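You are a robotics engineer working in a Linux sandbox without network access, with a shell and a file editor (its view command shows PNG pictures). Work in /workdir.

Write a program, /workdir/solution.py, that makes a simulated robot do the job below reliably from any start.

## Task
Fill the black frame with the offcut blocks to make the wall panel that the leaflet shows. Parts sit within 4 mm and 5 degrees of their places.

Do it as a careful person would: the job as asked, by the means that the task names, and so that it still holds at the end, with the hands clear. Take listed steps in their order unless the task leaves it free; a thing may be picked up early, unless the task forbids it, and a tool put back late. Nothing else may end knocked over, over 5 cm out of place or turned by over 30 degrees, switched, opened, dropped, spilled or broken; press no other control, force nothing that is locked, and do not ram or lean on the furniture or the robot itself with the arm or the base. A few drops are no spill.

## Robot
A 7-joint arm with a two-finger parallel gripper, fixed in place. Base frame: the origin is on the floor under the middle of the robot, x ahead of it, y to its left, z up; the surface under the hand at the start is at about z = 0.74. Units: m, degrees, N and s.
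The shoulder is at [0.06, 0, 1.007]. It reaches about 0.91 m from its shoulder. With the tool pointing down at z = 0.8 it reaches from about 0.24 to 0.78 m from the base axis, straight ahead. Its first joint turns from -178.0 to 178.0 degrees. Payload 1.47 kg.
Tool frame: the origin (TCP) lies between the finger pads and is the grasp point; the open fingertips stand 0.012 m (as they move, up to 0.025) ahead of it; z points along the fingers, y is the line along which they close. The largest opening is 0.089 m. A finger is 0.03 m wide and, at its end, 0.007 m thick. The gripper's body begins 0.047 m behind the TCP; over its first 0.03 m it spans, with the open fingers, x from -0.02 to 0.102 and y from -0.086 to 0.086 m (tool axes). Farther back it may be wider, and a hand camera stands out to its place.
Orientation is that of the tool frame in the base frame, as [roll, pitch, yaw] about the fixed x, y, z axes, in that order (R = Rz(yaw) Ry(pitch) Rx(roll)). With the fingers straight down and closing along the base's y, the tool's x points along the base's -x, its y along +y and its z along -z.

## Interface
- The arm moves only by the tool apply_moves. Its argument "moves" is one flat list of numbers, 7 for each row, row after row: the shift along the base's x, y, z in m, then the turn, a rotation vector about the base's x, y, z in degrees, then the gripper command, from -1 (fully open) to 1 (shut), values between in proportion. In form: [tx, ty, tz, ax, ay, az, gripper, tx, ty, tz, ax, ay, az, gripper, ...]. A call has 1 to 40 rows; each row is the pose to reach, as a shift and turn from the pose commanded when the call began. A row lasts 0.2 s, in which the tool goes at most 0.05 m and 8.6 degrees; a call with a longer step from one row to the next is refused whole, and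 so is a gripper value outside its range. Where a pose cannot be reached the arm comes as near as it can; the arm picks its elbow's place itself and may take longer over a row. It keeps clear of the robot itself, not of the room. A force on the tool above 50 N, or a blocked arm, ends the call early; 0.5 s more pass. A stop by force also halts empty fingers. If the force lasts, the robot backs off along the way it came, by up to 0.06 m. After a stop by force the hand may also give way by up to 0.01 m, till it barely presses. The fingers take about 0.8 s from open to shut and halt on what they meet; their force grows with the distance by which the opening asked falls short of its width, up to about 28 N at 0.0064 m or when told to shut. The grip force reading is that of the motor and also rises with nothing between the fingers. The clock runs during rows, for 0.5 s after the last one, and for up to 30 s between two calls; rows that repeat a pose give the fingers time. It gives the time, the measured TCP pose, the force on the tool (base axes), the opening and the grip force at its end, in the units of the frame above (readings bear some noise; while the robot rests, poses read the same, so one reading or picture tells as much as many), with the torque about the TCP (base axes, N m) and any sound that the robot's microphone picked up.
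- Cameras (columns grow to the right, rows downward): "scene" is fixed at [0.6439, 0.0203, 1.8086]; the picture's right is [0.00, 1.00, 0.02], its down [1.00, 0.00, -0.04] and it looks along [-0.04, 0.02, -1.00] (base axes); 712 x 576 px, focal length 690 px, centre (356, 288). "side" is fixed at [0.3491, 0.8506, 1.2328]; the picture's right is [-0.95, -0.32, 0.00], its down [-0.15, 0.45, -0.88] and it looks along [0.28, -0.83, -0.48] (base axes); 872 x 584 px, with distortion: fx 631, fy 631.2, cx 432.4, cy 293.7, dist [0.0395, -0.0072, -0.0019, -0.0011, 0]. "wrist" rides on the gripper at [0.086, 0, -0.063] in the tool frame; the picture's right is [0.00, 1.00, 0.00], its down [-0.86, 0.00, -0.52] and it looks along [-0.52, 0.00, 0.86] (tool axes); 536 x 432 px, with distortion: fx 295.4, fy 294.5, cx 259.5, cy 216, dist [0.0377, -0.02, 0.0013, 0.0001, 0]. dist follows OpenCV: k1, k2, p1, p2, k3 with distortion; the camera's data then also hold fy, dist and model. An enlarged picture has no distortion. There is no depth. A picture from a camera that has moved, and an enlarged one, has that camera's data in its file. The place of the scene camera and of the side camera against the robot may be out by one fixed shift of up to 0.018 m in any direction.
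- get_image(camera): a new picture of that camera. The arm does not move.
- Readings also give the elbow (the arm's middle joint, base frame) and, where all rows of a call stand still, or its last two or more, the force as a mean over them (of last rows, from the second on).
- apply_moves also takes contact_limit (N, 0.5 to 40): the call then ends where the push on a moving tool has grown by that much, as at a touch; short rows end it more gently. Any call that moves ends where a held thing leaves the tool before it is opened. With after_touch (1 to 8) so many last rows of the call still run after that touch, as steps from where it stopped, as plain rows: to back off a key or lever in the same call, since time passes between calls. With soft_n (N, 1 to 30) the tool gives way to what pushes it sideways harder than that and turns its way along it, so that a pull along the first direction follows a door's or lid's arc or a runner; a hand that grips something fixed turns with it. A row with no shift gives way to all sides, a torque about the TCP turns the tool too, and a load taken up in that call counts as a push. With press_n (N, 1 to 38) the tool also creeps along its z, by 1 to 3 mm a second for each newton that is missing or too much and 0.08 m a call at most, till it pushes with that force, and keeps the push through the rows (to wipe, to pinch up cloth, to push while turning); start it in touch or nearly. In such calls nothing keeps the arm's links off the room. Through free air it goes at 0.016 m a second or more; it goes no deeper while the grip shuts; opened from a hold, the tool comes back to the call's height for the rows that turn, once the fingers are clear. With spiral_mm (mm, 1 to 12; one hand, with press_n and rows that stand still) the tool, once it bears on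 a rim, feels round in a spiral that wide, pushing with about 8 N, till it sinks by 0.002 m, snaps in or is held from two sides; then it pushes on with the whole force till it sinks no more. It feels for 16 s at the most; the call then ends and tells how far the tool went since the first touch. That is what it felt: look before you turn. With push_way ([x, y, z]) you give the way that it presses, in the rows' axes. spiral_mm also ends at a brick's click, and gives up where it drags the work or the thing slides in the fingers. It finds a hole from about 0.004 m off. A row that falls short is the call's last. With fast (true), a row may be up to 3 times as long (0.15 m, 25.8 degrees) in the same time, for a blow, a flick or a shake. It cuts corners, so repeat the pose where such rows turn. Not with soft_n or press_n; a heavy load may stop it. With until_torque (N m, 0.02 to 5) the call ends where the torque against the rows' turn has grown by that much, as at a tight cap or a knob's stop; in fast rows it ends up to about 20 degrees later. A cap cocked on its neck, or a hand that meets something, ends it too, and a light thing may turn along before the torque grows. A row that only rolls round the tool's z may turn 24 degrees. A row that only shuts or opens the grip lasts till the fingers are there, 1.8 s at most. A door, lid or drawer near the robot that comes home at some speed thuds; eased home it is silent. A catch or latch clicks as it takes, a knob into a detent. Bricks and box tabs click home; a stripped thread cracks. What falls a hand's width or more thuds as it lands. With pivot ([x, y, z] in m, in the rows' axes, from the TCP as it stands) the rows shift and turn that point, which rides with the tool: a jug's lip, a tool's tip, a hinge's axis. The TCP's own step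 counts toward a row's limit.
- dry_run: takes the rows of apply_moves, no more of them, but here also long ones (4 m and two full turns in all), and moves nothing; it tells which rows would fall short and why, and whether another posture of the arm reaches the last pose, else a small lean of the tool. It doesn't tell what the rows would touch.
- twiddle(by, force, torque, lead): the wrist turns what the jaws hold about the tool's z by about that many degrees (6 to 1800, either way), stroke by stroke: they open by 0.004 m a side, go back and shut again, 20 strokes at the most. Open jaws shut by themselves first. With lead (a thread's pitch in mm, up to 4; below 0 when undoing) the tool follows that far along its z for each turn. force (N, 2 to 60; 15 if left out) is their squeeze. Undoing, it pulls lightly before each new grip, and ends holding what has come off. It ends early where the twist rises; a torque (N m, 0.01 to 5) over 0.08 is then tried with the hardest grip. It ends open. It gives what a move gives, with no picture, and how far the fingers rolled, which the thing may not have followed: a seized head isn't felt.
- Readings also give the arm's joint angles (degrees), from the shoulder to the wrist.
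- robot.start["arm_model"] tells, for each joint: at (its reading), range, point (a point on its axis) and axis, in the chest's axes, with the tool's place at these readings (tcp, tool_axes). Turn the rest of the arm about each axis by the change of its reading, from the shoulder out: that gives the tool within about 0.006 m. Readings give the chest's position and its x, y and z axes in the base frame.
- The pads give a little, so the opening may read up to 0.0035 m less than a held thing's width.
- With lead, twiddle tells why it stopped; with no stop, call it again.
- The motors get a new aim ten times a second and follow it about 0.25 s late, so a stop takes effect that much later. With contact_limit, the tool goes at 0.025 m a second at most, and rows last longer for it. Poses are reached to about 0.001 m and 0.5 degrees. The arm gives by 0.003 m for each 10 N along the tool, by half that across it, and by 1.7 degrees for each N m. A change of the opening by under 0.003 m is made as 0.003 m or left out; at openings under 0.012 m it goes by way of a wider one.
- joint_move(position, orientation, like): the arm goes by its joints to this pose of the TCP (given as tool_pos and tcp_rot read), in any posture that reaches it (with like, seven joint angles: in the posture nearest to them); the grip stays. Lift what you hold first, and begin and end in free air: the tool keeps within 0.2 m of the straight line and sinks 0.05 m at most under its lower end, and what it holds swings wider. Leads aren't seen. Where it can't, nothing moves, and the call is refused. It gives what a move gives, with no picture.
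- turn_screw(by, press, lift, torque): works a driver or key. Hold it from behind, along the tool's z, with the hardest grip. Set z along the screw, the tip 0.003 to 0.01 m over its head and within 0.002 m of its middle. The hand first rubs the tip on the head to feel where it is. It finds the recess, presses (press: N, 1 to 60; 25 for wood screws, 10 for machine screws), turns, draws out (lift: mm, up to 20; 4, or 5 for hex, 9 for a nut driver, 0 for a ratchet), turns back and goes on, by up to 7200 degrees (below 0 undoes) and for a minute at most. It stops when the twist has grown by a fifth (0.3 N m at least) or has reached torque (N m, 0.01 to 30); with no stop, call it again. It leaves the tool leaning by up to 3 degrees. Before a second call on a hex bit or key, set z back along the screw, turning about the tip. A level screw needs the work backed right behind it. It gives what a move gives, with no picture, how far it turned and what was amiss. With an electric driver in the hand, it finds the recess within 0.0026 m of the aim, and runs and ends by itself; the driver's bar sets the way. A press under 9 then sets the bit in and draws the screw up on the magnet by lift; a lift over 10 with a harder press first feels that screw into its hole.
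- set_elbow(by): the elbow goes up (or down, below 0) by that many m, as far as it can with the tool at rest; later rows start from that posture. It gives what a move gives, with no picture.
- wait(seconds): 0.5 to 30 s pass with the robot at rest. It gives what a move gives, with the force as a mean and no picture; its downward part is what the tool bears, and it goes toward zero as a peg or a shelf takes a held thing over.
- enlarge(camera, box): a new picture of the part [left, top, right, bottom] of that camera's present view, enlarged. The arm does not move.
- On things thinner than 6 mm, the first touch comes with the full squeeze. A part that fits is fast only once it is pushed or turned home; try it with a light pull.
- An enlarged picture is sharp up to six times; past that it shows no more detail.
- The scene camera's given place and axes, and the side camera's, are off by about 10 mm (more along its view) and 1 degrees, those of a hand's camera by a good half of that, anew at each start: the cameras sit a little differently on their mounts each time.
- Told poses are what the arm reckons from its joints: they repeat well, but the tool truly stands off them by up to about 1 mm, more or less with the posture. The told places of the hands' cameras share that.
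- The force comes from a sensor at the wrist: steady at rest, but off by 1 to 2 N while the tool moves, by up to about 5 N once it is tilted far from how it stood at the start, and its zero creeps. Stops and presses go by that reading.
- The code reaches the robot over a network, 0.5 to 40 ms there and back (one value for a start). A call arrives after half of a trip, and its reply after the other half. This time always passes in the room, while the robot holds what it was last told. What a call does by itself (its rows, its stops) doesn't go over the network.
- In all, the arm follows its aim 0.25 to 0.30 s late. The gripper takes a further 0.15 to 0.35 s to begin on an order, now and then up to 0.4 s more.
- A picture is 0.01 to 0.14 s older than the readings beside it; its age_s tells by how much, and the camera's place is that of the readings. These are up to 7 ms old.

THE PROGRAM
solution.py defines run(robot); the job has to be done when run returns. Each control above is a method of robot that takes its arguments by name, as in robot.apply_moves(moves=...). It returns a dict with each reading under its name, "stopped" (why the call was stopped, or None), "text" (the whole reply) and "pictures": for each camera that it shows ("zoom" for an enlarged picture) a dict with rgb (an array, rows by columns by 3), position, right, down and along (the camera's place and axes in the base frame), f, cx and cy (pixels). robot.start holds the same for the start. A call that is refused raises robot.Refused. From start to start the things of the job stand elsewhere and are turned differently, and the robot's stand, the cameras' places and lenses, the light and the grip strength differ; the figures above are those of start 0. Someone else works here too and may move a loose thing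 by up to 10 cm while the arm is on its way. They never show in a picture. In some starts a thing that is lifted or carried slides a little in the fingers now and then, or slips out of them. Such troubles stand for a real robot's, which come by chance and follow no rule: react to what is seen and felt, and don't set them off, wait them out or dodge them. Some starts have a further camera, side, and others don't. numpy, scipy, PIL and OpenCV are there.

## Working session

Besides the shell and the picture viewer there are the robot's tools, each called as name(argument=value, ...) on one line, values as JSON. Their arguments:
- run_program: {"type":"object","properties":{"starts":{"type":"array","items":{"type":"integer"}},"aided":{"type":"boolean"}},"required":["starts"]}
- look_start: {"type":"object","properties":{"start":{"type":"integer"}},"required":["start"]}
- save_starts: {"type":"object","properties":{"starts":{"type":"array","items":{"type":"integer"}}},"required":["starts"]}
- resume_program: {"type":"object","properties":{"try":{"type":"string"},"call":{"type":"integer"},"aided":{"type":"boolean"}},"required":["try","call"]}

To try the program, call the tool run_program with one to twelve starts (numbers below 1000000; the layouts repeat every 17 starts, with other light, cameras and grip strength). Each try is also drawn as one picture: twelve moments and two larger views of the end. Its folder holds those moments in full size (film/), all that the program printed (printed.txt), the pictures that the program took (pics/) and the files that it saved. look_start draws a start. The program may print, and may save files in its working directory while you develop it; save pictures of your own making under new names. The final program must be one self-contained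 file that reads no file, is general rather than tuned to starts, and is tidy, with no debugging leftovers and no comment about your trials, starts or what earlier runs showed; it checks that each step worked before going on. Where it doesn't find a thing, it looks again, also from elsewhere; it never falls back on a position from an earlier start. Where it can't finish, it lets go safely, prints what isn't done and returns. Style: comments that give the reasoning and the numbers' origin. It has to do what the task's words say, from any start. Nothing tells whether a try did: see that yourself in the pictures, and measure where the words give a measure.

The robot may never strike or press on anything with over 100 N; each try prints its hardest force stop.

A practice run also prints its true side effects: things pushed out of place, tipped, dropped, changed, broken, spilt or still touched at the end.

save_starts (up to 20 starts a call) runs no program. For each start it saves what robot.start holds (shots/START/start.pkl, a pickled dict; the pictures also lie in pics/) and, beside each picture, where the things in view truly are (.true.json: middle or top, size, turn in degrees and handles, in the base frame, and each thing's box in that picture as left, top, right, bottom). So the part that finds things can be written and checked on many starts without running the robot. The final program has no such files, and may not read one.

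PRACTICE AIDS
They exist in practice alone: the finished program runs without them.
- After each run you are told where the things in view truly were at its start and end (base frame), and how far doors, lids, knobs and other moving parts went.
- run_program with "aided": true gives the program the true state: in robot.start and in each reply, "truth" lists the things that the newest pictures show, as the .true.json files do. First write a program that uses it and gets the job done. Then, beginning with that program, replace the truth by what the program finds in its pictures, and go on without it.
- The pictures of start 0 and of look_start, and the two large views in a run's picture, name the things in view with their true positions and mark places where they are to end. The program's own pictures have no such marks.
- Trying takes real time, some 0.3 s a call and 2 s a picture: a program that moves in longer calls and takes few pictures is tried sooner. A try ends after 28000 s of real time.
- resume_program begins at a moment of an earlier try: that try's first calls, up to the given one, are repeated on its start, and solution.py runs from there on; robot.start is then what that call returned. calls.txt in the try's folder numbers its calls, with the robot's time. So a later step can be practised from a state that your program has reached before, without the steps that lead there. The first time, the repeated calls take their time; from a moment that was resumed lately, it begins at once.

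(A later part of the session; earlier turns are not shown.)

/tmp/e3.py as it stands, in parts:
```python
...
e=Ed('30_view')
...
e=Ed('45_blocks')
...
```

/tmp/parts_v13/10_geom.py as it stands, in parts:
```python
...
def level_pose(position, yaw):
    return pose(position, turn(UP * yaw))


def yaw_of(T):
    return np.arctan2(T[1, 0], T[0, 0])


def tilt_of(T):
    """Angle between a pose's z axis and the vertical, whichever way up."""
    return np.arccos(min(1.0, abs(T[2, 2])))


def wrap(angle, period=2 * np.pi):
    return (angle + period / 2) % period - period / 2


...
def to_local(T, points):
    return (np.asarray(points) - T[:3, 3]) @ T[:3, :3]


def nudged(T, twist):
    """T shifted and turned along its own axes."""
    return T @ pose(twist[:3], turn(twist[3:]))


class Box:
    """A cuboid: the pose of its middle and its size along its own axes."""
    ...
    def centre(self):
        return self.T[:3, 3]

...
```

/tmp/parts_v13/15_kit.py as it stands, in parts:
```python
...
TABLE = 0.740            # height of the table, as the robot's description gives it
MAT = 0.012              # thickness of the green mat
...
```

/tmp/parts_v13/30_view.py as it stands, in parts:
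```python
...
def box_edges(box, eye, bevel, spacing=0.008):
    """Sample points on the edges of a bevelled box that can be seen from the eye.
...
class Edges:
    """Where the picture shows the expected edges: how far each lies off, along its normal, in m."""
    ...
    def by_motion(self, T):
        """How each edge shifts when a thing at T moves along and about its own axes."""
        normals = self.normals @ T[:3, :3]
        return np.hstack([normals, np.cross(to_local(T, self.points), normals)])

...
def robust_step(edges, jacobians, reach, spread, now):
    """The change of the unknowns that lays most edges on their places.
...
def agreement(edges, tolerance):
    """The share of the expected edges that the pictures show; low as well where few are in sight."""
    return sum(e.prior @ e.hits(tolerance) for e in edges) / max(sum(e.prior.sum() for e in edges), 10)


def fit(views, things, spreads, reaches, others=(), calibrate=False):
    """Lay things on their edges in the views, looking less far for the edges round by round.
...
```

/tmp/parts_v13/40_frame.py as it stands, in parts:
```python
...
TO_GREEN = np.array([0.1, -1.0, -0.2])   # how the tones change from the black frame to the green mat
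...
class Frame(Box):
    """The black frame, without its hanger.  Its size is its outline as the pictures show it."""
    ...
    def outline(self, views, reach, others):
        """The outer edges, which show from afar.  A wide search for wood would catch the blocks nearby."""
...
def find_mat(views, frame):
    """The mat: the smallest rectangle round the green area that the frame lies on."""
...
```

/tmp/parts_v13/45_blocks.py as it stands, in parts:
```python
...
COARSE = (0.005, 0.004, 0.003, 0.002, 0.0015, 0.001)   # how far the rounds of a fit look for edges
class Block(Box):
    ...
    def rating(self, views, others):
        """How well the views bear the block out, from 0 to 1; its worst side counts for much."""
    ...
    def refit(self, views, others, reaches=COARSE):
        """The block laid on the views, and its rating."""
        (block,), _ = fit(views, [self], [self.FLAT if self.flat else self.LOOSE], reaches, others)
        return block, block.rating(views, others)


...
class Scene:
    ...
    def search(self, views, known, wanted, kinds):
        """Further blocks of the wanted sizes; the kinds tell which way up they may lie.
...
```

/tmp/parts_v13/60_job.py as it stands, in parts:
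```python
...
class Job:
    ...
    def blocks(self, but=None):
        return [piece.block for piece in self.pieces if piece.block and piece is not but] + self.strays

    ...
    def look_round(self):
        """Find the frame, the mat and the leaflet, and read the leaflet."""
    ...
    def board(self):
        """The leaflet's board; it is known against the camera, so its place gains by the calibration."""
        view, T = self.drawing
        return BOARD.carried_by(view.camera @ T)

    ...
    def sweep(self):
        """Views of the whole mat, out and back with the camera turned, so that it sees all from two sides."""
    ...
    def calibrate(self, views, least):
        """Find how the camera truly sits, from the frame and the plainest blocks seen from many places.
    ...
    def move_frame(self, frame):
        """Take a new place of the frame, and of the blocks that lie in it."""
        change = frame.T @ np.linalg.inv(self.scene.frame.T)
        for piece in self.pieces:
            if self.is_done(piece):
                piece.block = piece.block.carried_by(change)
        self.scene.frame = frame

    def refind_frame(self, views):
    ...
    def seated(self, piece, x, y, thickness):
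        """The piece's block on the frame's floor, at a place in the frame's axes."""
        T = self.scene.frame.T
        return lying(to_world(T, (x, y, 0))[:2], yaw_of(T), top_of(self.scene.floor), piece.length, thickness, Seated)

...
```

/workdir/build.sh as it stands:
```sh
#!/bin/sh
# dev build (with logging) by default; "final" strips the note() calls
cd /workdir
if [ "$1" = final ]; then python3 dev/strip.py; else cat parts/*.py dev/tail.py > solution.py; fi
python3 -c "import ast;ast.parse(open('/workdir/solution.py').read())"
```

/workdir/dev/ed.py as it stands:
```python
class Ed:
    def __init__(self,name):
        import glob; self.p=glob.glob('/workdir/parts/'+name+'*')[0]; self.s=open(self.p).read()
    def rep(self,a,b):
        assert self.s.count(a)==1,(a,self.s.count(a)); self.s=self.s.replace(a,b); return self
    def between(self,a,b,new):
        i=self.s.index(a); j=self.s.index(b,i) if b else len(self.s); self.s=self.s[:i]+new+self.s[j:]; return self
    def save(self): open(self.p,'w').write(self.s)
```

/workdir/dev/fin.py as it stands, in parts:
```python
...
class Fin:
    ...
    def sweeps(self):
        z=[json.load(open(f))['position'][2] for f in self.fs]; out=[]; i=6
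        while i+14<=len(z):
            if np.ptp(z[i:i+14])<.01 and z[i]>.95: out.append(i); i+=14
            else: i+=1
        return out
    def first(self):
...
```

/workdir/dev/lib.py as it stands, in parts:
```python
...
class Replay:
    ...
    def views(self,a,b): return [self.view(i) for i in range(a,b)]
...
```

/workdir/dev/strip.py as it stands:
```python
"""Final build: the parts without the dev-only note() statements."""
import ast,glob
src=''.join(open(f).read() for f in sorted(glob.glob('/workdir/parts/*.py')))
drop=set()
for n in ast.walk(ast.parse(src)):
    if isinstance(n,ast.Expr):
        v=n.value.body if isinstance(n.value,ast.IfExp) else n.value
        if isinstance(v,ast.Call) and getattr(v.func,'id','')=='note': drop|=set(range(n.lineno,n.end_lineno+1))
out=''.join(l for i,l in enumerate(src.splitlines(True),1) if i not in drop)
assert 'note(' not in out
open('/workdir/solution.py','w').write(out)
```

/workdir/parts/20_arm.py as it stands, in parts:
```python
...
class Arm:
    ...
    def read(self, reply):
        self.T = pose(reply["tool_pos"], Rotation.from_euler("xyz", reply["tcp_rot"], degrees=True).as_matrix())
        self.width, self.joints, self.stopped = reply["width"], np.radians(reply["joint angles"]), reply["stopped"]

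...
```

View /workdir/pics/sheet.png

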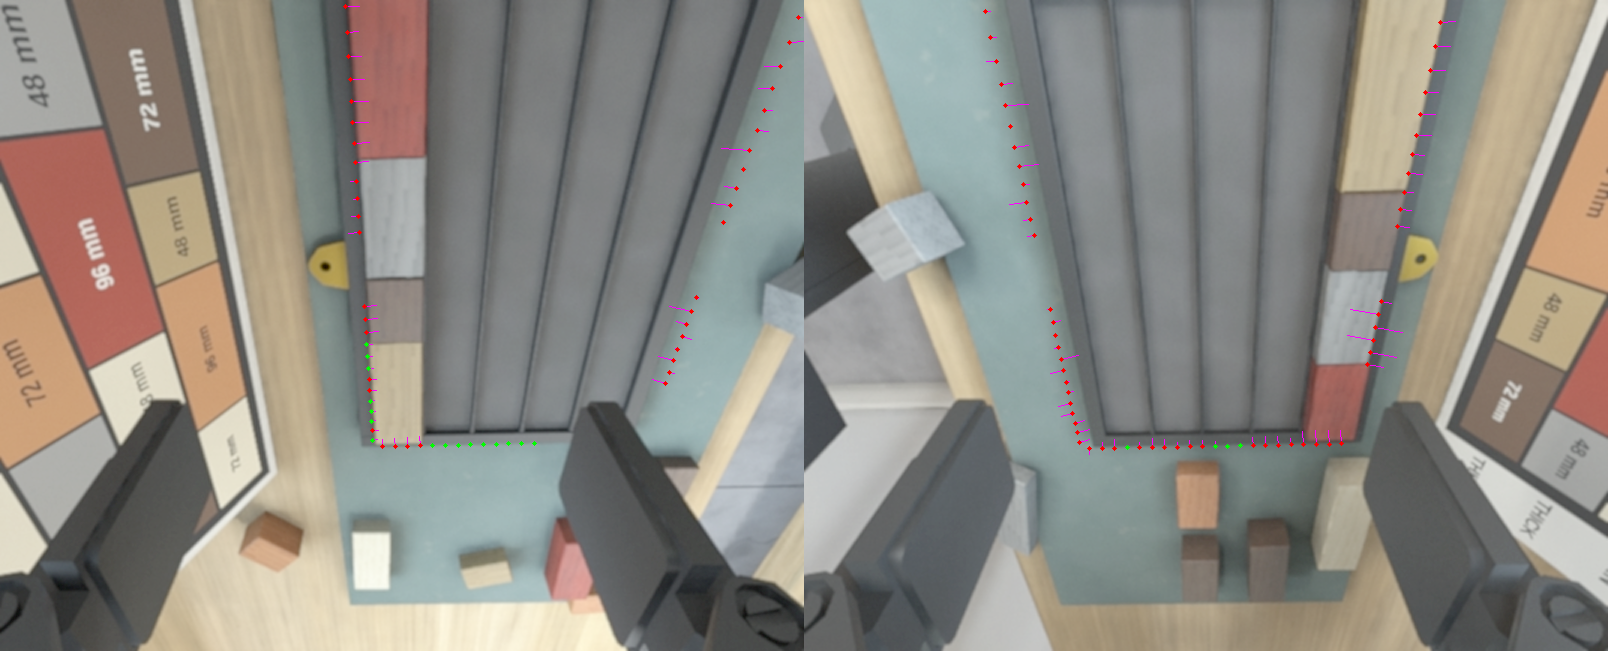

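View /workdir/pics/mat.png

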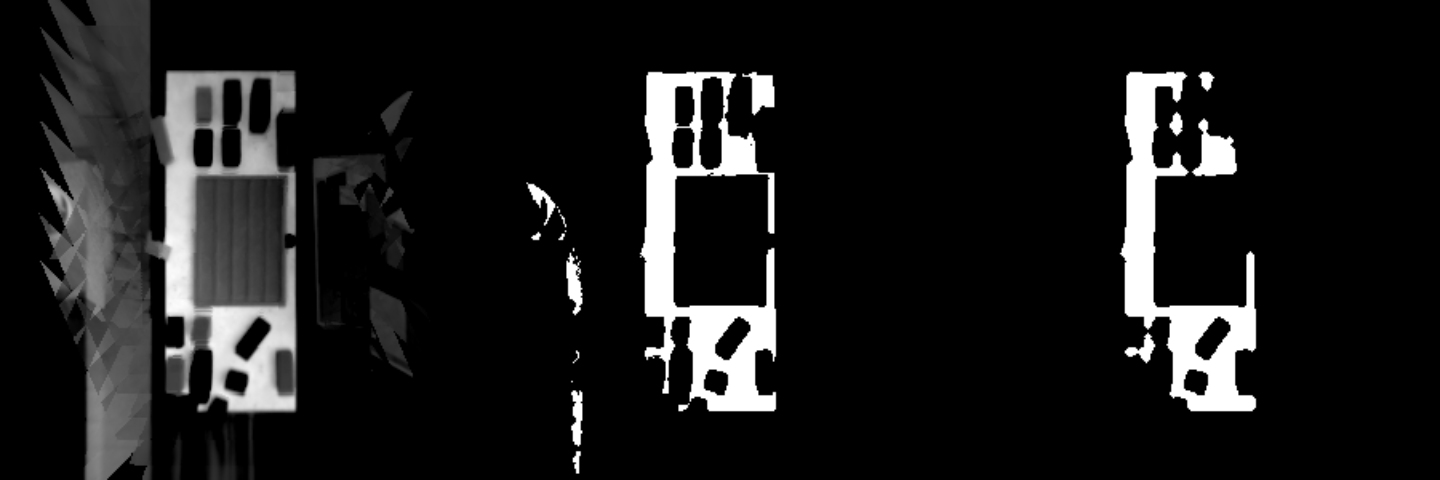

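```bash
cd /workdir && python3 - <<'EOF'
import sys
sys.path.insert(0,'dev')
from ed import Ed
Ed('40_frame').rep('''    return Box(level_pose((*xy, TABLE + MAT / 2), np.radians(angle)), (*np.add(size, ground.step), MAT))
''','''    return Box(level_pose((*xy, TABLE + MAT / 2), np.radians(angle)), (*np.add(size, ground.step), MAT))


def fit_mat(views, mat):
    """Lay the mat on the edges where its green ends, since they decide whether a block lies flat or leans.

    The green area alone is too rough for that: a grey block on its border passes for a part of it.
    """
    for reach in (0.014, 0.010, 0.007, 0.005, 0.003, 0.002):
        edges = []
        for view in views:
            points, ways, weights = box_edges(mat, view.eye, 0.0005, 0.015)
            edges.append(Edges(view, mat, (points, ways, weights == 1), reach, outward=[-TO_GREEN]))
        jacobians = [np.c_[e.by_motion(mat.T), np.abs(e.normals @ mat.T[:3, :2]) / 2] for e in edges]
        step, _ = robust_step(edges, jacobians, reach, Frame.LYING[:6] + (0.02, 0.02), 0)
        mat = Box(nudged(mat.T, step[:6]), mat.size + (*step[6:], 0))
    return mat
''').save()
Ed('60_job').rep('''        scene.mat, scene.board, self.calibrated = find_mat(views[:-4], frame), self.board(), True
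''','''        scene.mat, scene.board, self.calibrated = fit_mat(views, find_mat(views[:-4], frame)), self.board(), True
''').rep('''        yaw = yaw_of(old.T) + wrap(yaw_of(frame.T) - yaw_of(old.T), np.pi)
        self.move_frame(Frame(level_pose(frame.centre, yaw), old.size))
        self.move_frame(fit(views, [self.scene.frame], [Frame.LYING], COARSE[2:], self.blocks())[0][0])
''','''        T, fits = level_pose(frame.centre, yaw_of(old.T) + wrap(yaw_of(frame.T) - yaw_of(old.T), np.pi)), []
        # Where laid blocks meet the rim there is a like edge, some 10 mm farther in, so start from round about too.
        for shift in itertools.product((0, -0.01, 0.01) if self.calibrated else (0,), repeat=2):
            self.move_frame(Frame(nudged(T, (*shift, 0, 0, 0, 0)), old.size))
            (frame,), _ = fit(views, [self.scene.frame], [Frame.LYING], COARSE[2:], self.blocks())
            fits.append((frame, agreement(frame.outline(views, 0.002, self.blocks()), 0.001)))
        note("refound", np.array([share for _, share in fits]))
        self.move_frame(max(fits, key=lambda pair: pair[1])[0])
''').save()
EOF
cat > dev/q5.py <<'EOF'
exec(open('dev/fin.py').read())
def d(b): return '%s yaw %.1f %s'%(b.centre[:2].round(4),np.degrees(yaw_of(b.T)),b.size[:2].round(4))
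for run in sys.argv[1:]:
    run=run.split('/')[-1]; t=time.time(); F=Fin(run); log=[]
    note=lambda *a:log.append(a)
    j=Job.__new__(Job); it=iter(range(len(F.fs))); nx=lambda *a,**k:F.view(next(it))
    j.arm=types.SimpleNamespace(unwind=lambda T:0,set_opening=lambda o:0,joints=np.zeros(7))
    j.camera=types.SimpleNamespace(take=nx,mount=F.mount,aimed=lambda *a:0); j.look_from=nx
    j.scene=j.drawing=j.held=j.grasp=None; j.pieces=[]; j.strays=[]; j.round=0; j.calibrated=False
    j.look_round(); V=j.sweep(); j.refind_frame(V); j.calibrate(V,.6)
    print(run,'mask',d(find_mat(V,j.scene.frame)),'| fit',d(j.scene.mat),flush=True)
    f0=j.scene.frame; S=F.sweeps()[1:]
    for s in S:
        for p in j.pieces: p.block=j.seated(p,p.x,p.y,p.size[2]) if (s==S[-1] or (p.row==0)) else None
        j.refind_frame([F.view(i) for i in range(s,s+14)]); sh=log[-1][1]
        print('    ',s,(to_local(f0.T,j.scene.frame.centre)[:2]*1000).round(1),sh.round(2),'<<<' if sh.max()>sh[0]+.03 else '',flush=True)
    print('    %.0f s'%(time.time()-t))
EOF
(python3 dev/q5.py runs/033_start* runs/032_start* > /tmp/q5a.txt 2>&1 &  python3 dev/q5.py runs/031_start* runs/027_start* > /tmp/q5b.txt 2>&1 ; wait); cat /tmp/q5a.txt /tmp/q5b.txt | cut -c1-200
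```

```text
033_start228 mask [0.533 0.034] yaw 90.0 [0.852 0.328] | fit [0.534 0.029] yaw 90.0 [0.859 0.33 ]
     57 [-0.1  0. ] [0.63 0.43 0.42 0.45 0.29 0.26 0.44 0.25 0.25] 
     81 [ 0.1 -0.1] [0.58 0.38 0.44 0.41 0.23 0.28 0.41 0.23 0.3 ] 
     102 [-0.1  0.1] [0.59 0.42 0.42 0.41 0.27 0.26 0.42 0.28 0.28] 
     131 [-0.3  0.3] [0.64 0.43 0.4  0.47 0.3  0.27 0.5  0.31 0.29] 
    19 s
033_start229 mask [0.582 0.032] yaw 90.0 [0.856 0.328] | fit [0.583 0.03 ] yaw 90.0 [0.859 0.33 ]
     58 [-0.2  0.1] [0.73 0.47 0.38 0.51 0.27 0.19 0.49 0.27 0.17] 
     78 [-0.2 -0. ] [0.67 0.44 0.44 0.58 0.22 0.31 0.45 0.24 0.25] 
     119 [-0.4 -0. ] [0.7  0.41 0.37 0.5  0.25 0.22 0.52 0.26 0.23] 
    17 s
033_start230 mask [0.584 0.084] yaw 0.0 [0.328 0.856] | fit [0.585 0.082] yaw 0.1 [0.33 0.86]
     43 [ 0.1 -0. ] [0.76 0.49 0.45 0.5  0.25 0.22 0.52 0.29 0.25] 
     84 [-0.1  0.2] [0.72 0.45 0.44 0.47 0.22 0.21 0.47 0.22 0.23] 
     125 [-0.5  0.3] [0.76 0.44 0.4  0.53 0.24 0.21 0.53 0.26 0.23] 
    16 s
033_start231 mask [0.525 0.083] yaw 88.3 [0.857 0.336] | fit [0.535 0.081] yaw 90.0 [0.857 0.329]
     38 [-0.9  0.1] [0.44 0.28 0.67 0.44 0.28 0.67 0.26 0.11 0.45] <<<
     62 [-1.  -0.4] [0.65 0.41 0.36 0.43 0.21 0.16 0.47 0.25 0.2 ] 
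     87 [-1.1 -0.4] [0.44 0.32 0.63 0.44 0.31 0.63 0.26 0.15 0.43] <<<
     102 [-1.2 -0.4] [0.45 0.3  0.7  0.45 0.31 0.7  0.26 0.12 0.47] <<<
     117 [-1.  -0.5] [0.6  0.43 0.38 0.6  0.42 0.37 0.39 0.24 0.19] 
     132 [-1.  -0.5] [0.44 0.33 0.63 0.44 0.33 0.63 0.25 0.15 0.42] <<<
     160 [-0.8 -0. ] [0.7  0.38 0.38 0.48 0.2  0.2  0.5  0.23 0.23] 
    26 s
033_start232 mask [ 0.437 -0.016] yaw 90.0 [0.856 0.328] | fit [ 0.436 -0.02 ] yaw 90.0 [0.86 0.33]
     49 [-1.   0.1] [0.69 0.4  0.46 0.47 0.22 0.28 0.44 0.17 0.23] 
     75 [-0.8  0.2] [0.65 0.42 0.41 0.42 0.22 0.21 0.38 0.2  0.19] 
     116 [-1.   0.2] [0.66 0.37 0.4  0.44 0.18 0.22 0.44 0.2  0.23] 
    15 s
032_start222 mask [ 0.535 -0.02 ] yaw 0.0 [0.328 0.852] | fit [ 0.536 -0.021] yaw -0.0 [0.329 0.859]
     28 [0.2 0.1] [0.73 0.43 0.42 0.46 0.2  0.2  0.49 0.23 0.22] 
     81 [ 0.5 -0. ] [0.69 0.43 0.43 0.42 0.18 0.19 0.46 0.21 0.23] 
     122 [1.1 0.3] [0.73 0.42 0.39 0.5  0.21 0.2  0.52 0.26 0.23] 
    15 s
032_start223 mask [ 0.484 -0.019] yaw 90.0 [0.848 0.328] | fit [ 0.485 -0.021] yaw 90.0 [0.858 0.33 ]
     55 [0.3 0. ] [0.69 0.47 0.42 0.48 0.27 0.23 0.51 0.32 0.27] 
     75 [0.3 0.1] [0.62 0.44 0.4  0.41 0.24 0.2  0.44 0.27 0.25] 
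     116 [0.9 0. ] [0.61 0.38 0.35 0.48 0.27 0.22 0.5  0.3  0.26] 
    16 s
032_start224 mask [ 0.584 -0.021] yaw 90.0 [0.852 0.328] | fit [ 0.584 -0.021] yaw 90.0 [0.859 0.329]
     25 [0.1 0.1] [0.78 0.45 0.44 0.52 0.22 0.19 0.51 0.22 0.2 ] 
     78 [0.4 0.2] [0.67 0.43 0.45 0.66 0.19 0.26 0.43 0.21 0.24] 
     122 [0.6 0.3] [0.7  0.37 0.37 0.51 0.2  0.21 0.51 0.22 0.22] 
    16 s
032_start225 mask [ 0.433 -0.02 ] yaw 90.0 [0.852 0.328] | fit [ 0.434 -0.021] yaw 89.9 [0.858 0.33 ]
     57 [0.2 0.3] [0.64 0.44 0.44 0.45 0.25 0.26 0.45 0.26 0.28] 
     98 [-0.1 -0.1] [0.65 0.4  0.41 0.48 0.24 0.27 0.48 0.25 0.28] 
    16 s
032_start226 mask [ 0.487 -0.018] yaw 0.0 [0.324 0.856] | fit [ 0.487 -0.021] yaw 0.0 [0.33  0.861]
     59 [ 1.1 -0.1] [0.51 0.33 0.7  0.31 0.14 0.47 0.31 0.15 0.47] <<<
     102 [1.2 0.5] [0.65 0.45 0.4  0.5  0.31 0.27 0.49 0.32 0.28] 
    13 s
032_start227 mask [ 0.586 -0.018] yaw 90.0 [0.856 0.324] | fit [ 0.585 -0.019] yaw 90.0 [0.859 0.33 ]
     39 [-0.2 -1.2] [0.8  0.42 0.5  0.55 0.2  0.28 0.6  0.24 0.33] 
     76 [-0.4 -1.2] [0.73 0.42 0.44 0.52 0.23 0.25 0.51 0.22 0.25] 
     93 [-0.6 -1.2] [0.72 0.43 0.41 0.52 0.25 0.24 0.5  0.24 0.24] 
     126 [-0.7 -1.3] [0.73 0.42 0.41 0.49 0.21 0.21 0.54 0.24 0.24] 
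     149 [-0.8 -1.2] [0.74 0.38 0.37 0.56 0.22 0.25 0.55 0.22 0.23] 
    22 s
031_start216 mask [ 0.485 -0.019] yaw 90.0 [0.856 0.328] | fit [ 0.486 -0.022] yaw 89.9 [0.862 0.33 ]
     37 [ 0.  -0.2] [0.78 0.52 0.42 0.54 0.3  0.23 0.56 0.32 0.25] 
     75 [0.3 0.1] [0.66 0.44 0.45 0.46 0.25 0.26 0.46 0.26 0.28] 
     113 [0.3 0.1] [0.68 0.42 0.38 0.51 0.26 0.23 0.52 0.29 0.26] 
    17 s
031_start217 mask [0.533 0.029] yaw 90.0 [0.852 0.328] | fit [0.534 0.029] yaw 90.0 [0.859 0.33 ]
     40 [-0.3  0.1] [0.72 0.43 0.36 0.48 0.24 0.17 0.49 0.26 0.18] 
     72 [-0.3 -0. ] [0.65 0.42 0.4  0.42 0.21 0.2  0.43 0.22 0.23] 
     119 [-0.4  0. ] [0.65 0.38 0.34 0.46 0.23 0.22 0.49 0.25 0.22] 
    17 s
031_start218 mask [ 0.483 -0.018] yaw 90.0 [0.856 0.328] | fit [ 0.484 -0.02 ] yaw 90.1 [0.859 0.33 ]
     57 [0.9 0.3] [0.77 0.47 0.45 0.51 0.24 0.22 0.51 0.26 0.24] 
     95 [1.1 0.3] [0.75 0.4  0.44 0.54 0.23 0.27 0.54 0.24 0.29] 
    14 s
031_start219 mask [ 0.533 -0.016] yaw 90.0 [0.856 0.328] | fit [ 0.534 -0.018] yaw 90.1 [0.858 0.33 ]
     60 [0.8 0. ] [0.71 0.47 0.41 0.62 0.37 0.32 0.48 0.26 0.2 ] 
     101 [0.7 0.1] [0.7  0.4  0.46 0.53 0.25 0.29 0.51 0.25 0.31] 
    15 s
031_start220 mask [ 0.482 -0.077] yaw 90.0 [0.852 0.328] | fit [ 0.483 -0.078] yaw 89.8 [0.858 0.33 ]
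     25 [-0.  -0.1] [0.66 0.39 0.43 0.43 0.2  0.23 0.44 0.22 0.26] 
     77 [2.2 0.1] [0.65 0.42 0.42 0.42 0.22 0.22 0.43 0.24 0.25] 
     115 [2.8 0.3] [0.62 0.41 0.41 0.42 0.21 0.22 0.44 0.24 0.25] 
     129 [2.5 0.3] [0.63 0.42 0.42 0.44 0.27 0.26 0.46 0.28 0.27] 
    18 s
031_start221 mask [0.635 0.032] yaw 90.0 [0.856 0.328] | fit [0.636 0.029] yaw 90.0 [0.86 0.33]
     49 [-0.1  0.1] [0.81 0.47 0.43 0.5  0.2  0.17 0.53 0.22 0.19] 
     67 [-0.1 -0.1] [0.76 0.48 0.39 0.47 0.16 0.14 0.49 0.22 0.16] 
     94 [ 0.1 -0. ] [0.79 0.48 0.47 0.47 0.19 0.18 0.5  0.23 0.21] 
     138 [-0.3  0.2] [0.81 0.42 0.4  0.56 0.2  0.19 0.56 0.21 0.21] 
    19 s
027_start210 mask [ 0.586 -0.019] yaw 90.0 [0.856 0.324] | fit [ 0.586 -0.021] yaw 90.0 [0.858 0.329]
     64 [-1.7 -0.1] [0.78 0.4  0.4  0.49 0.16 0.16 0.53 0.19 0.2 ] 
     105 [-2.  0.] [0.75 0.34 0.34 0.55 0.17 0.21 0.54 0.16 0.18] 
    13 s
027_start211 mask [0.535 0.031] yaw 90.0 [0.852 0.324] | fit [0.534 0.031] yaw 90.1 [0.859 0.329]
     57 [-0.1  0.1] [0.71 0.42 0.39 0.71 0.42 0.38 0.71 0.41 0.24] 
     101 [-0.6  0.2] [0.67 0.35 0.37 0.63 0.18 0.2  0.47 0.19 0.21] 
    13 s
027_start212 mask [0.585 0.03 ] yaw 90.0 [0.852 0.328] | fit [0.586 0.03 ] yaw 90.1 [0.858 0.33 ]
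     60 [-0.4  0.1] [0.63 0.47 0.41 0.38 0.24 0.19 0.39 0.25 0.21] 
     104 [-0.5  0.3] [0.68 0.4  0.4  0.45 0.21 0.21 0.48 0.22 0.23] 
    14 s
027_start213 mask [0.586 0.082] yaw 90.0 [0.856 0.328] | fit [0.586 0.08 ] yaw 90.1 [0.86 0.33]
     70 [-0.3  0.1] [0.73 0.43 0.39 0.49 0.21 0.18 0.49 0.24 0.2 ] 
     111 [-0.5  0.4] [0.73 0.38 0.4  0.54 0.21 0.25 0.55 0.22 0.27] 
    16 s
027_start214 mask [0.533 0.082] yaw 90.0 [0.856 0.328] | fit [0.534 0.08 ] yaw 90.1 [0.859 0.33 ]
     67 [-0.9  0.1] [0.75 0.49 0.45 0.49 0.25 0.22 0.5  0.26 0.23] 
     112 [-1.   0.2] [0.75 0.4  0.45 0.54 0.18 0.26 0.55 0.19 0.29] 
    13 s
027_start215 mask [ 0.434 -0.018] yaw 90.0 [0.852 0.324] | fit [ 0.435 -0.021] yaw 90.0 [0.859 0.329]
     55 [-1.7  0. ] [0.69 0.43 0.42 0.47 0.22 0.22 0.48 0.24 0.23] 
     72 [-1.8  0.3] [0.73 0.41 0.43 0.51 0.21 0.24 0.49 0.2  0.23] 
     90 [-1.9  0.4] [0.68 0.41 0.42 0.47 0.22 0.24 0.45 0.21 0.23] 
     104 [-2.   0.2] [0.67 0.44 0.42 0.46 0.24 0.23 0.47 0.24 0.23] 
     118 [-1.8  0.4] [0.68 0.42 0.42 0.47 0.23 0.24 0.44 0.2  0.22] 
     132 [-2.   0.3] [0.68 0.41 0.42 0.47 0.22 0.24 0.46 0.22 0.23] 
     146 [-2.1  0.1] [0.68 0.43 0.42 0.47 0.24 0.24 0.46 0.23 0.23] 
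     161 [-1.8  0.4] [0.67 0.41 0.42 0.46 0.21 0.24 0.44 0.19 0.22] 
     175 [-2.1  0.5] [0.69 0.42 0.44 0.47 0.22 0.25 0.47 0.22 0.25] 
    30 s
```

```bash
cd /workdir; rm runs/033_start231/first.pkl; cat > dev/q6.py <<'EOF'
exec(open('dev/fin.py').read())
def d(b): return None if b is None else '%s %s yaw %.1f tilt %.1f %s'%(type(b).__name__,b.centre.round(4),np.degrees(yaw_of(b.T)),np.degrees(tilt_of(b.T)),b.size.round(4))
t=time.time()
note=lambda *a:print('  note %.0f'%(time.time()-t),*[d(x) if isinstance(x,Box) else x for x in a],flush=True) if a[0] in('spot','known','colours') else None
F=Fin('033_start231'); j=F.first()
g=j.pieces[8]; print('survey',d(g.block),d(j.pieces[14].block),flush=True)
v=F.view(37,0.05); V=[F.view(i) for i in range(6,20)]; o=j.blocks(but=g)
b,_=g.block.refit([v]+V,o); print('hover',d(b),b.rating([v],o))
for s,h in ((38,86),(87,101),(102,131),(160,None)):
    for p in j.pieces[:4]: p.block=j.seated(p,p.x,p.y,p.size[2]); p.was_laid=True
    V=[F.view(i) for i in range(s,s+14)]; j.refind_frame(V); g.block=None; o=j.blocks()
    found=j.scene.search(V,o,[g.size],(Block,OnSide,OnEnd)); print(s,[d(b) for b in found],[b.rating(V,o) for b in found],flush=True)
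EOF
timeout 560 python3 dev/q6.py 2>&1 | cut -c1-220
```

```text
  note 29 spot 1 [0.402 0.412] 0.5830660600442245
  note 42 spot 2 [0.668 0.4  ] 0.6881654967189434
  note 53 spot 3 [ 0.668 -0.168] 0.6831340122386622
  note 63 spot 4 [0.404 0.482] 0.5583302468407112
  note 71 spot 5 [0.4   0.436] 0.5834077908757134
  note 79 spot 6 [ 0.366 -0.168] 0.6692848968177085
  note 85 spot 7 [0.664 0.38 ] 0.3348856569065327
  note 91 spot 8 [0.672 0.43 ] 0.23222381497769554
  note 97 spot 9 [0.396 0.498] 0.5583302468407112
  note 102 spot 10 [0.364 0.108] 0.6672797895705391
  note 106 spot 11 [ 0.674 -0.282] 0.26668820829034395
  note 110 spot 12 [0.394 0.454] 0.5597629030316653
  note 113 spot 13 [ 0.678 -0.258] 0.23214671312257393
  note 117 spot 14 [ 0.596 -0.082] 0.19998076520059482
  note 121 spot 15 [0.422 0.49 ] 0.5581138222948338
  note 124 spot 16 [0.674 0.474] 0.16067298350739856
  note 127 spot 17 [ 0.662 -0.254] 0.23214671312257393
  note 130 spot 18 [0.662 0.324] 0.17708892291110465
  note 134 spot 19 [ 0.674 -0.304] 0.22922140978362793
  note 138 spot 20 [0.422 0.472] 0.5581091809716866
  note 146 spot 21 [ 0.534 -0.136] 0.2801290089779306
  note 151 spot 22 [ 0.472 -0.136] 0.37100886001216865
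  note 156 spot 23 [ 0.47 -0.24] 0.402776125135492
  note 161 spot 24 [ 0.74  -0.178] 0.28210910370335374
  note 165 spot 25 [0.41  0.312] 0.29100207595624383
  note 170 spot 26 [0.59 0.31] 0.27849878054799393
  note 175 spot 27 [0.554 0.408] 0.15855412656481696
  note 179 spot 28 [0.408 0.292] 0.23880173709102875
  note 183 spot 29 [0.51  0.474] 0.23775493690046565
  note 187 spot 30 [0.558 0.378] 0.17475927626039556
  note 190 spot 31 [0.762 0.362] 0.1640995373407543
  note 194 spot 32 [ 0.61  -0.096] 0.2367903288518363
  note 198 spot 33 [ 0.47  -0.182] 0.266268408620524
  note 201 spot 34 [ 0.596 -0.316] 0.18312564819169475
  note 203 spot 35 [0.412 0.242] 0.17161848626448264
  note 207 spot 36 [ 0.502 -0.076] 0.20122270124413877
  note 212 spot 37 [0.536 0.432] 0.19996382723713135
  note 214 spot 38 [ 0.738 -0.218] 0.2066685714922877
  note 217 spot 39 [ 0.738 -0.202] 0.25821704041042753
  note 220 spot 40 [0.748 0.312] 0.1469314269723654
  note 220 colours [0.039 0.069 0.092 0.056 0.09  0.052 0.051 0.049 0.106 0.066 0.141 0.088 0.138 0.079 0.071 0.15  0.049 0.012 0.05 ]
survey Block [ 0.365 -0.166  0.759] yaw 75.3 tilt 20.4 [0.12  0.036 0.017] Block [0.359 0.107 0.766] yaw 26.9 tilt 20.4 [0.048 0.036 0.032]
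hover Block [ 0.365 -0.166  0.759] yaw 75.4 tilt 20.3 [0.12  0.036 0.017] 0.7366211150927751
  note 245 spot 1 [ 0.358 -0.164] 0.6105764136657303
38 ['Block [ 0.363 -0.166  0.759] yaw 78.6 tilt 19.7 [0.12  0.036 0.017]'] [np.float64(0.6505764136657304)]
  note 270 spot 1 [ 0.354 -0.164] 0.6692311736436909
87 ['Block [ 0.356 -0.164  0.757] yaw 85.4 tilt 20.1 [0.12  0.036 0.017]'] [np.float64(0.7092311736436909)]
  note 293 spot 1 [ 0.674 -0.294] 0.25520391534559556
  note 298 spot 2 [ 0.364 -0.288] 0.3138181125256565
  note 305 spot 3 [ 0.542 -0.162] 0.26671429607810876
  note 308 spot 4 [0.324 0.176] 0.2353990245886389
  note 313 spot 5 [ 0.436 -0.412] 0.1281423711901078
  note 318 spot 6 [ 0.63  -0.076] 0.26676173869738423
  note 322 spot 7 [ 0.354 -0.118] 0.2526283985259495
  note 326 spot 8 [ 0.412 -0.412] 0.1561688737908395
  note 329 spot 9 [0.496 0.57 ] 0.2245579149203167
  note 334 spot 10 [ 0.354 -0.166] 0.6268171509645115
102 ['Block [ 0.352 -0.164  0.755] yaw 87.4 tilt 24.1 [0.12  0.036 0.017]'] [np.float64(0.6668171509645116)]
  note 358 spot 1 [0.604 0.29 ] 0.6620677940007523
160 ['Block [0.605 0.316 0.76 ] yaw 89.1 tilt 0.0 [0.12  0.036 0.017]'] [np.float64(0.6620677940007523)]
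```

```bash
cd /workdir && ./build.sh final && python3 dev/lint.py && grep -n "note(\|truth\|TEST" solution.py; rm -rf /tmp/parts_v14; cp -r parts /tmp/parts_v14; cp solution.py /tmp/solution_v14.py; md5sum solution.py; diff /tmp/solution_v13.py solution.py
```

```text
used once: ['__str__', 'run']
attrs never read: set()
1873 lines; long: []
[]
d805a16d8c8c47b9bb94eee494ec6568  solution.py
736a737,752
> def fit_mat(views, mat):
>     """Lay the mat on the edges where its green ends, since they decide whether a block lies flat or leans.
> 
>     The green area alone is too rough for that: a grey block on its border passes for a part of it.
>     """
>     for reach in (0.014, 0.010, 0.007, 0.005, 0.003, 0.002):
>         edges = []
>         for view in views:
>             points, ways, weights = box_edges(mat, view.eye, 0.0005, 0.015)
>             edges.append(Edges(view, mat, (points, ways, weights == 1), reach, outward=[-TO_GREEN]))
>         jacobians = [np.c_[e.by_motion(mat.T), np.abs(e.normals @ mat.T[:3, :2]) / 2] for e in edges]
>         step, _ = robust_step(edges, jacobians, reach, Frame.LYING[:6] + (0.02, 0.02), 0)
>         mat = Box(nudged(mat.T, step[:6]), mat.size + (*step[6:], 0))
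>     return mat
> 
> 
1378c1394
<         scene.mat, scene.board, self.calibrated = find_mat(views[:-4], frame), self.board(), True
---
>         scene.mat, scene.board, self.calibrated = fit_mat(views, find_mat(views[:-4], frame)), self.board(), True
1393,1395c1409,1415
<         yaw = yaw_of(old.T) + wrap(yaw_of(frame.T) - yaw_of(old.T), np.pi)
<         self.move_frame(Frame(level_pose(frame.centre, yaw), old.size))
<         self.move_frame(fit(views, [self.scene.frame], [Frame.LYING], COARSE[2:], self.blocks())[0][0])
---
>         T, fits = level_pose(frame.centre, yaw_of(old.T) + wrap(yaw_of(frame.T) - yaw_of(old.T), np.pi)), []
>         # Where laid blocks meet the rim there is a like edge, some 10 mm farther in, so start from round about too.
>         for shift in itertools.product((0, -0.01, 0.01) if self.calibrated else (0,), repeat=2):
>             self.move_frame(Frame(nudged(T, (*shift, 0, 0, 0, 0)), old.size))
>             (frame,), _ = fit(views, [self.scene.frame], [Frame.LYING], COARSE[2:], self.blocks())
>             fits.append((frame, agreement(frame.outline(views, 0.002, self.blocks()), 0.001)))
>         self.move_frame(max(fits, key=lambda pair: pair[1])[0])
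```

run_program(starts=[231,233,234,235,236,237])

```text
start 231: the program ran to its end; ended at 737 s after 423 calls; force stops 0; side effects: none; picture: runs/034_start231/film.png
truly, at the start (base frame, m): black panel frame middle [0.573, 0.08, 0.76], turned -90.0 degrees; long thin oak block middle [0.591, 0.318, 0.76], turned 127.0 degrees; short thin walnut block middle [0.504, 0.494, 0.761], turned 115.0 degrees; medium thin grey block middle [0.468, -0.252, 0.76], turned -91.0 degrees; medium thin red block middle [0.468, -0.146, 0.761], turned -89.0 degrees; short thick red block middle [0.749, -0.178, 0.755], turned 6.0 degrees; longest thick maple block middle [0.669, -0.17, 0.768], turned -91.0 degrees; medium thick walnut block middle [0.535, -0.252, 0.767], turned -91.0 degrees; short thick cherry block middle [0.769, 0.38, 0.756], turned 137.0 degrees; longest thin grey block middle [0.365, -0.168, 0.759], turned 75.0 degrees; medium thin cherry block middle [0.535, -0.146, 0.761], turned -91.0 degrees; long thin maple block middle [0.669, 0.4, 0.76], turned -92.0 degrees; long thick walnut block middle [0.602, -0.24, 0.768], turned -88.0 degrees; short thick maple block middle [0.468, 0.294, 0.767], turned -89.0 degrees; long thick red block middle [0.468, 0.4, 0.767], turned -88.0 degrees; short thick grey block middle [0.359, 0.106, 0.765], turned -154.0 degrees
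truly, at the end (base frame, m): black panel frame middle [0.573, 0.082, 0.76], turned -90.0 degrees; long thin oak block middle [0.64, 0.179, 0.769], turned 90.0 degrees; short thin walnut block middle [0.64, 0.107, 0.77], turned 90.0 degrees; medium thin grey block middle [0.64, 0.047, 0.769], turned -90.0 degrees; medium thin red block middle [0.64, -0.025, 0.77], turned -90.0 degrees; short thick red block middle [0.6, 0.203, 0.776], turned 90.0 degrees; longest thick maple block middle [0.601, 0.119, 0.777], turned -90.0 degrees; medium thick walnut block middle [0.601, 0.023, 0.776], turned -90.0 degrees; short thick cherry block middle [0.6, -0.037, 0.777], turned 90.0 degrees; longest thin grey block middle [0.56, 0.167, 0.769], turned 90.0 degrees; medium thin cherry block middle [0.56, 0.071, 0.77], turned -90.0 degrees; long thin maple block middle [0.56, -0.013, 0.769], turned -90.0 degrees; long thick walnut block middle [0.52, 0.179, 0.777], turned -90.0 degrees; short thick maple block middle [0.52, 0.107, 0.776], turned -90.0 degrees; long thick red block middle [0.521, 0.035, 0.776], turned -90.0 degrees; short thick grey block middle [0.521, -0.037, 0.777], turned -90.0 degrees

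start 233: the program ran to its end; ended at 1461 s after 945 calls; force stops 0; side effects: none; picture: runs/034_start233/film.png
truly, at the start (base frame, m): black panel frame middle [0.523, -0.02, 0.76], turned -90.0 degrees; long thin oak block middle [0.552, 0.218, 0.76], turned -90.0 degrees; short thin walnut block middle [0.623, 0.292, 0.761], turned -11.0 degrees; medium thin grey block middle [0.418, -0.352, 0.76], turned -91.0 degrees; medium thin red block middle [0.418, -0.246, 0.761], turned -89.0 degrees; short thick red block middle [0.678, -0.279, 0.755], turned -110.0 degrees; longest thick maple block middle [0.619, -0.27, 0.768], turned -91.0 degrees; medium thick walnut block middle [0.485, -0.352, 0.767], turned -91.0 degrees; short thick cherry block middle [0.696, 0.249, 0.756], turned 121.0 degrees; longest thin grey block middle [0.351, -0.352, 0.76], turned -92.0 degrees; medium thin cherry block middle [0.489, -0.263, 0.761], turned 82.0 degrees; long thin maple block middle [0.613, 0.356, 0.76], turned -180.0 degrees; long thick walnut block middle [0.552, -0.34, 0.768], turned -88.0 degrees; short thick maple block middle [0.327, 0.073, 0.767], turned -171.0 degrees; long thick red block middle [0.438, 0.336, 0.767], turned 176.0 degrees; short thick grey block middle [0.336, -0.188, 0.768], turned 48.0 degrees
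truly, at the end (base frame, m): black panel frame middle [0.523, -0.021, 0.76], turned -90.0 degrees; long thin oak block middle [0.591, 0.075, 0.769], turned -90.0 degrees; short thin walnut block middle [0.591, 0.002, 0.77], turned -90.0 degrees; medium thin grey block middle [0.591, -0.058, 0.769], turned -90.0 degrees; medium thin red block middle [0.591, -0.13, 0.77], turned -90.0 degrees; short thick red block middle [0.55, 0.098, 0.776], turned -90.0 degrees; longest thick maple block middle [0.55, 0.014, 0.777], turned -90.0 degrees; medium thick walnut block middle [0.551, -0.082, 0.776], turned -90.0 degrees; short thick cherry block middle [0.551, -0.142, 0.777], turned -90.0 degrees; longest thin grey block middle [0.51, 0.062, 0.769], turned -90.0 degrees; medium thin cherry block middle [0.511, -0.034, 0.77], turned 90.0 degrees; long thin maple block middle [0.511, -0.118, 0.769], turned 90.0 degrees; long thick walnut block middle [0.471, 0.074, 0.777], turned -90.0 degrees; short thick maple block middle [0.471, 0.002, 0.776], turned 90.0 degrees; long thick red block middle [0.471, -0.07, 0.776], turned 90.0 degrees; short thick grey block middle [0.471, -0.142, 0.777], turned 90.0 degrees
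Setback: the fingers did not close on the thin 96 mm block of row 3, 192 mm from the left.

start 234: the program ran to its end; ended at 783 s after 458 calls; force stops 0; side effects: none; picture: runs/034_start234/film.png
truly, at the start (base frame, m): black panel frame middle [0.573, 0.03, 0.76], turned -90.0 degrees; long thin oak block middle [0.602, 0.268, 0.76], turned -90.0 degrees; short thin walnut block middle [0.535, 0.374, 0.761], turned -92.0 degrees; medium thin grey block middle [0.468, -0.302, 0.76], turned -91.0 degrees; medium thin red block middle [0.468, -0.196, 0.761], turned -89.0 degrees; short thick red block middle [0.602, -0.184, 0.767], turned -91.0 degrees; longest thick maple block middle [0.666, -0.246, 0.768], turned -178.0 degrees; medium thick walnut block middle [0.543, -0.323, 0.767], turned 89.0 degrees; short thick cherry block middle [0.739, 0.308, 0.756], turned -70.0 degrees; longest thin grey block middle [0.382, -0.253, 0.76], turned 61.0 degrees; medium thin cherry block middle [0.535, -0.196, 0.761], turned -91.0 degrees; long thin maple block middle [0.669, 0.35, 0.76], turned -92.0 degrees; long thick walnut block middle [0.625, -0.319, 0.768], turned 178.0 degrees; short thick maple block middle [0.395, 0.207, 0.767], turned -102.0 degrees; long thick red block middle [0.468, 0.35, 0.767], turned -89.0 degrees; short thick grey block middle [0.357, 0.098, 0.764], turned 47.0 degrees
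truly, at the end (base frame, m): black panel frame middle [0.573, 0.031, 0.76], turned -90.0 degrees; long thin oak block middle [0.64, 0.128, 0.769], turned -90.0 degrees; short thin walnut block middle [0.64, 0.056, 0.77], turned -90.0 degrees; medium thin grey block middle [0.64, -0.004, 0.769], turned -90.0 degrees; medium thin red block middle [0.64, -0.077, 0.77], turned -90.0 degrees; short thick red block middle [0.601, 0.152, 0.776], turned -90.0 degrees; longest thick maple block middle [0.6, 0.068, 0.777], turned -90.0 degrees; medium thick walnut block middle [0.601, -0.028, 0.776], turned -90.0 degrees; short thick cherry block middle [0.6, -0.089, 0.777], turned -90.0 degrees; longest thin grey block middle [0.561, 0.116, 0.769], turned 90.0 degrees; medium thin cherry block middle [0.561, 0.02, 0.77], turned -90.0 degrees; long thin maple block middle [0.561, -0.064, 0.769], turned -90.0 degrees; long thick walnut block middle [0.521, 0.128, 0.777], turned -90.0 degrees; short thick maple block middle [0.52, 0.056, 0.776], turned -90.0 degrees; long thick red block middle [0.521, -0.016, 0.776], turned -90.0 degrees; short thick grey block middle [0.52, -0.088, 0.777], turned 90.0 degrees
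Setback: the fingers did not close on the thin 72 mm block of row 1, 216 mm from the left.

start 235: the program ran to its end; ended at 718 s after 407 calls; force stops 0; side effects: none; picture: runs/034_start235/film.png
truly, at the start (base frame, m): black panel frame middle [0.523, -0.02, 0.76], turned -90.0 degrees; long thin oak block middle [0.552, 0.218, 0.76], turned -90.0 degrees; short thin walnut block middle [0.485, 0.324, 0.761], turned -92.0 degrees; medium thin grey block middle [0.418, -0.352, 0.76], turned -91.0 degrees; medium thin red block middle [0.418, -0.246, 0.761], turned -89.0 degrees; short thick red block middle [0.68, -0.324, 0.755], turned 97.0 degrees; longest thick maple block middle [0.619, -0.27, 0.768], turned -91.0 degrees; medium thick walnut block middle [0.485, -0.352, 0.767], turned -91.0 degrees; short thick cherry block middle [0.71, 0.262, 0.756], turned -116.0 degrees; longest thin grey block middle [0.351, -0.352, 0.76], turned -92.0 degrees; medium thin cherry block middle [0.485, -0.246, 0.761], turned -91.0 degrees; long thin maple block middle [0.467, 0.404, 0.76], turned 14.0 degrees; long thick walnut block middle [0.552, -0.34, 0.768], turned -88.0 degrees; short thick maple block middle [0.351, 0.042, 0.767], turned 22.0 degrees; long thick red block middle [0.418, 0.3, 0.767], turned -88.0 degrees; short thick grey block middle [0.352, -0.064, 0.768], turned 72.0 degrees
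truly, at the end (base frame, m): black panel frame middle [0.523, -0.022, 0.76], turned -90.0 degrees; long thin oak block middle [0.591, 0.073, 0.769], turned -90.0 degrees; short thin walnut block middle [0.591, 0.001, 0.77], turned -90.0 degrees; medium thin grey block middle [0.59, -0.059, 0.769], turned -90.0 degrees; medium thin red block middle [0.59, -0.131, 0.77], turned -90.0 degrees; short thick red block middle [0.551, 0.097, 0.776], turned 90.0 degrees; longest thick maple block middle [0.551, 0.013, 0.777], turned -90.0 degrees; medium thick walnut block middle [0.551, -0.083, 0.776], turned -90.0 degrees; short thick cherry block middle [0.551, -0.143, 0.777], turned -90.0 degrees; longest thin grey block middle [0.51, 0.061, 0.769], turned -90.0 degrees; medium thin cherry block middle [0.51, -0.035, 0.77], turned -90.0 degrees; long thin maple block middle [0.51, -0.119, 0.769], turned -90.0 degrees; long thick walnut block middle [0.471, 0.073, 0.777], turned -90.0 degrees; short thick maple block middle [0.471, 0.001, 0.776], turned -90.0 degrees; long thick red block middle [0.471, -0.071, 0.776], turned -90.0 degrees; short thick grey block middle [0.471, -0.143, 0.777], turned 90.0 degrees
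Setback: the thin 72 mm block of row 3, 120 mm from the left is no longer where it was.

start 236: the program ran to its end; ended at 819 s after 489 calls; force stops 0; side effects: none; picture: runs/034_start236/film.png
truly, at the start (base frame, m): black panel frame middle [0.573, -0.02, 0.76], turned -90.0 degrees; long thin oak block middle [0.602, 0.218, 0.76], turned -90.0 degrees; short thin walnut block middle [0.559, 0.391, 0.761], turned -72.0 degrees; medium thin grey block middle [0.468, -0.352, 0.76], turned -91.0 degrees; medium thin red block middle [0.468, -0.246, 0.761], turned -89.0 degrees; short thick red block middle [0.602, -0.234, 0.767], turned -91.0 degrees; longest thick maple block middle [0.669, -0.27, 0.768], turned -91.0 degrees; medium thick walnut block middle [0.541, -0.386, 0.767], turned 96.0 degrees; short thick cherry block middle [0.758, 0.275, 0.756], turned 154.0 degrees; longest thin grey block middle [0.373, -0.368, 0.76], turned 105.0 degrees; medium thin cherry block middle [0.535, -0.246, 0.761], turned -91.0 degrees; long thin maple block middle [0.669, 0.3, 0.76], turned -92.0 degrees; long thick walnut block middle [0.602, -0.34, 0.768], turned -88.0 degrees; short thick maple block middle [0.372, 0.012, 0.767], turned -54.0 degrees; long thick red block middle [0.477, 0.238, 0.767], turned -100.0 degrees; short thick grey block middle [0.371, -0.197, 0.768], turned 44.0 degrees
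truly, at the end (base frame, m): black panel frame middle [0.573, -0.02, 0.76], turned -90.0 degrees; long thin oak block middle [0.641, 0.075, 0.769], turned -90.0 degrees; short thin walnut block middle [0.64, 0.002, 0.77], turned -90.0 degrees; medium thin grey block middle [0.641, -0.058, 0.769], turned -90.0 degrees; medium thin red block middle [0.641, -0.13, 0.77], turned -90.0 degrees; short thick red block middle [0.601, 0.098, 0.776], turned -90.0 degrees; longest thick maple block middle [0.601, 0.014, 0.777], turned -90.0 degrees; medium thick walnut block middle [0.601, -0.082, 0.776], turned 90.0 degrees; short thick cherry block middle [0.601, -0.142, 0.777], turned 90.0 degrees; longest thin grey block middle [0.561, 0.062, 0.769], turned 90.0 degrees; medium thin cherry block middle [0.561, -0.034, 0.77], turned -90.0 degrees; long thin maple block middle [0.561, -0.118, 0.769], turned -90.0 degrees; long thick walnut block middle [0.521, 0.074, 0.777], turned -90.0 degrees; short thick maple block middle [0.521, 0.002, 0.776], turned -90.0 degrees; long thick red block middle [0.52, -0.07, 0.776], turned -90.0 degrees; short thick grey block middle [0.521, -0.142, 0.777], turned 90.0 degrees
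Setback: the arm stopped on its way (stopped in row 7: the held thing left the tool; the commanded pose is now the measured one).
Setback: the arm stopped on its way (stopped in row 4: the held thing left the tool; the commanded pose is now the measured one).

start 237: the program ran to its end; ended at 674 s after 388 calls; force stops 0; side effects: none; picture: runs/034_start237/film.png
truly, at the start (base frame, m): black panel frame middle [0.522, -0.076, 0.76], turned -90.0 degrees; long thin oak block middle [0.551, 0.162, 0.76], turned -90.0 degrees; short thin walnut block middle [0.368, 0.332, 0.761], turned 98.0 degrees; medium thin grey block middle [0.417, -0.408, 0.76], turned -91.0 degrees; medium thin red block middle [0.417, -0.302, 0.761], turned -89.0 degrees; short thick red block middle [0.551, -0.29, 0.767], turned -91.0 degrees; longest thick maple block middle [0.618, -0.326, 0.768], turned -91.0 degrees; medium thick walnut block middle [0.484, -0.408, 0.767], turned -91.0 degrees; short thick cherry block middle [0.633, 0.155, 0.768], turned -18.0 degrees; longest thin grey block middle [0.35, -0.408, 0.76], turned -92.0 degrees; medium thin cherry block middle [0.484, -0.302, 0.761], turned -91.0 degrees; long thin maple block middle [0.618, 0.244, 0.76], turned -92.0 degrees; long thick walnut block middle [0.551, -0.396, 0.768], turned -88.0 degrees; short thick maple block middle [0.348, -0.012, 0.767], turned -177.0 degrees; long thick red block middle [0.417, 0.244, 0.767], turned -88.0 degrees; short thick grey block middle [0.327, -0.212, 0.768], turned -14.0 degrees
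truly, at the end (base frame, m): black panel frame middle [0.522, -0.077, 0.76], turned -90.0 degrees; long thin oak block middle [0.589, 0.019, 0.769], turned -90.0 degrees; short thin walnut block middle [0.589, -0.054, 0.77], turned 90.0 degrees; medium thin grey block middle [0.589, -0.114, 0.769], turned -90.0 degrees; medium thin red block middle [0.589, -0.186, 0.77], turned -90.0 degrees; short thick red block middle [0.549, 0.042, 0.776], turned -90.0 degrees; longest thick maple block middle [0.549, -0.042, 0.777], turned -90.0 degrees; medium thick walnut block middle [0.549, -0.138, 0.776], turned -90.0 degrees; short thick cherry block middle [0.549, -0.198, 0.777], turned -90.0 degrees; longest thin grey block middle [0.509, 0.006, 0.769], turned -90.0 degrees; medium thin cherry block middle [0.509, -0.09, 0.77], turned -90.0 degrees; long thin maple block middle [0.509, -0.174, 0.769], turned -90.0 degrees; long thick walnut block middle [0.469, 0.018, 0.777], turned -90.0 degrees; short thick maple block middle [0.469, -0.054, 0.776], turned 90.0 degrees; long thick red block middle [0.469, -0.126, 0.776], turned -90.0 degrees; short thick grey block middle [0.469, -0.198, 0.777], turned 90.0 degrees
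```

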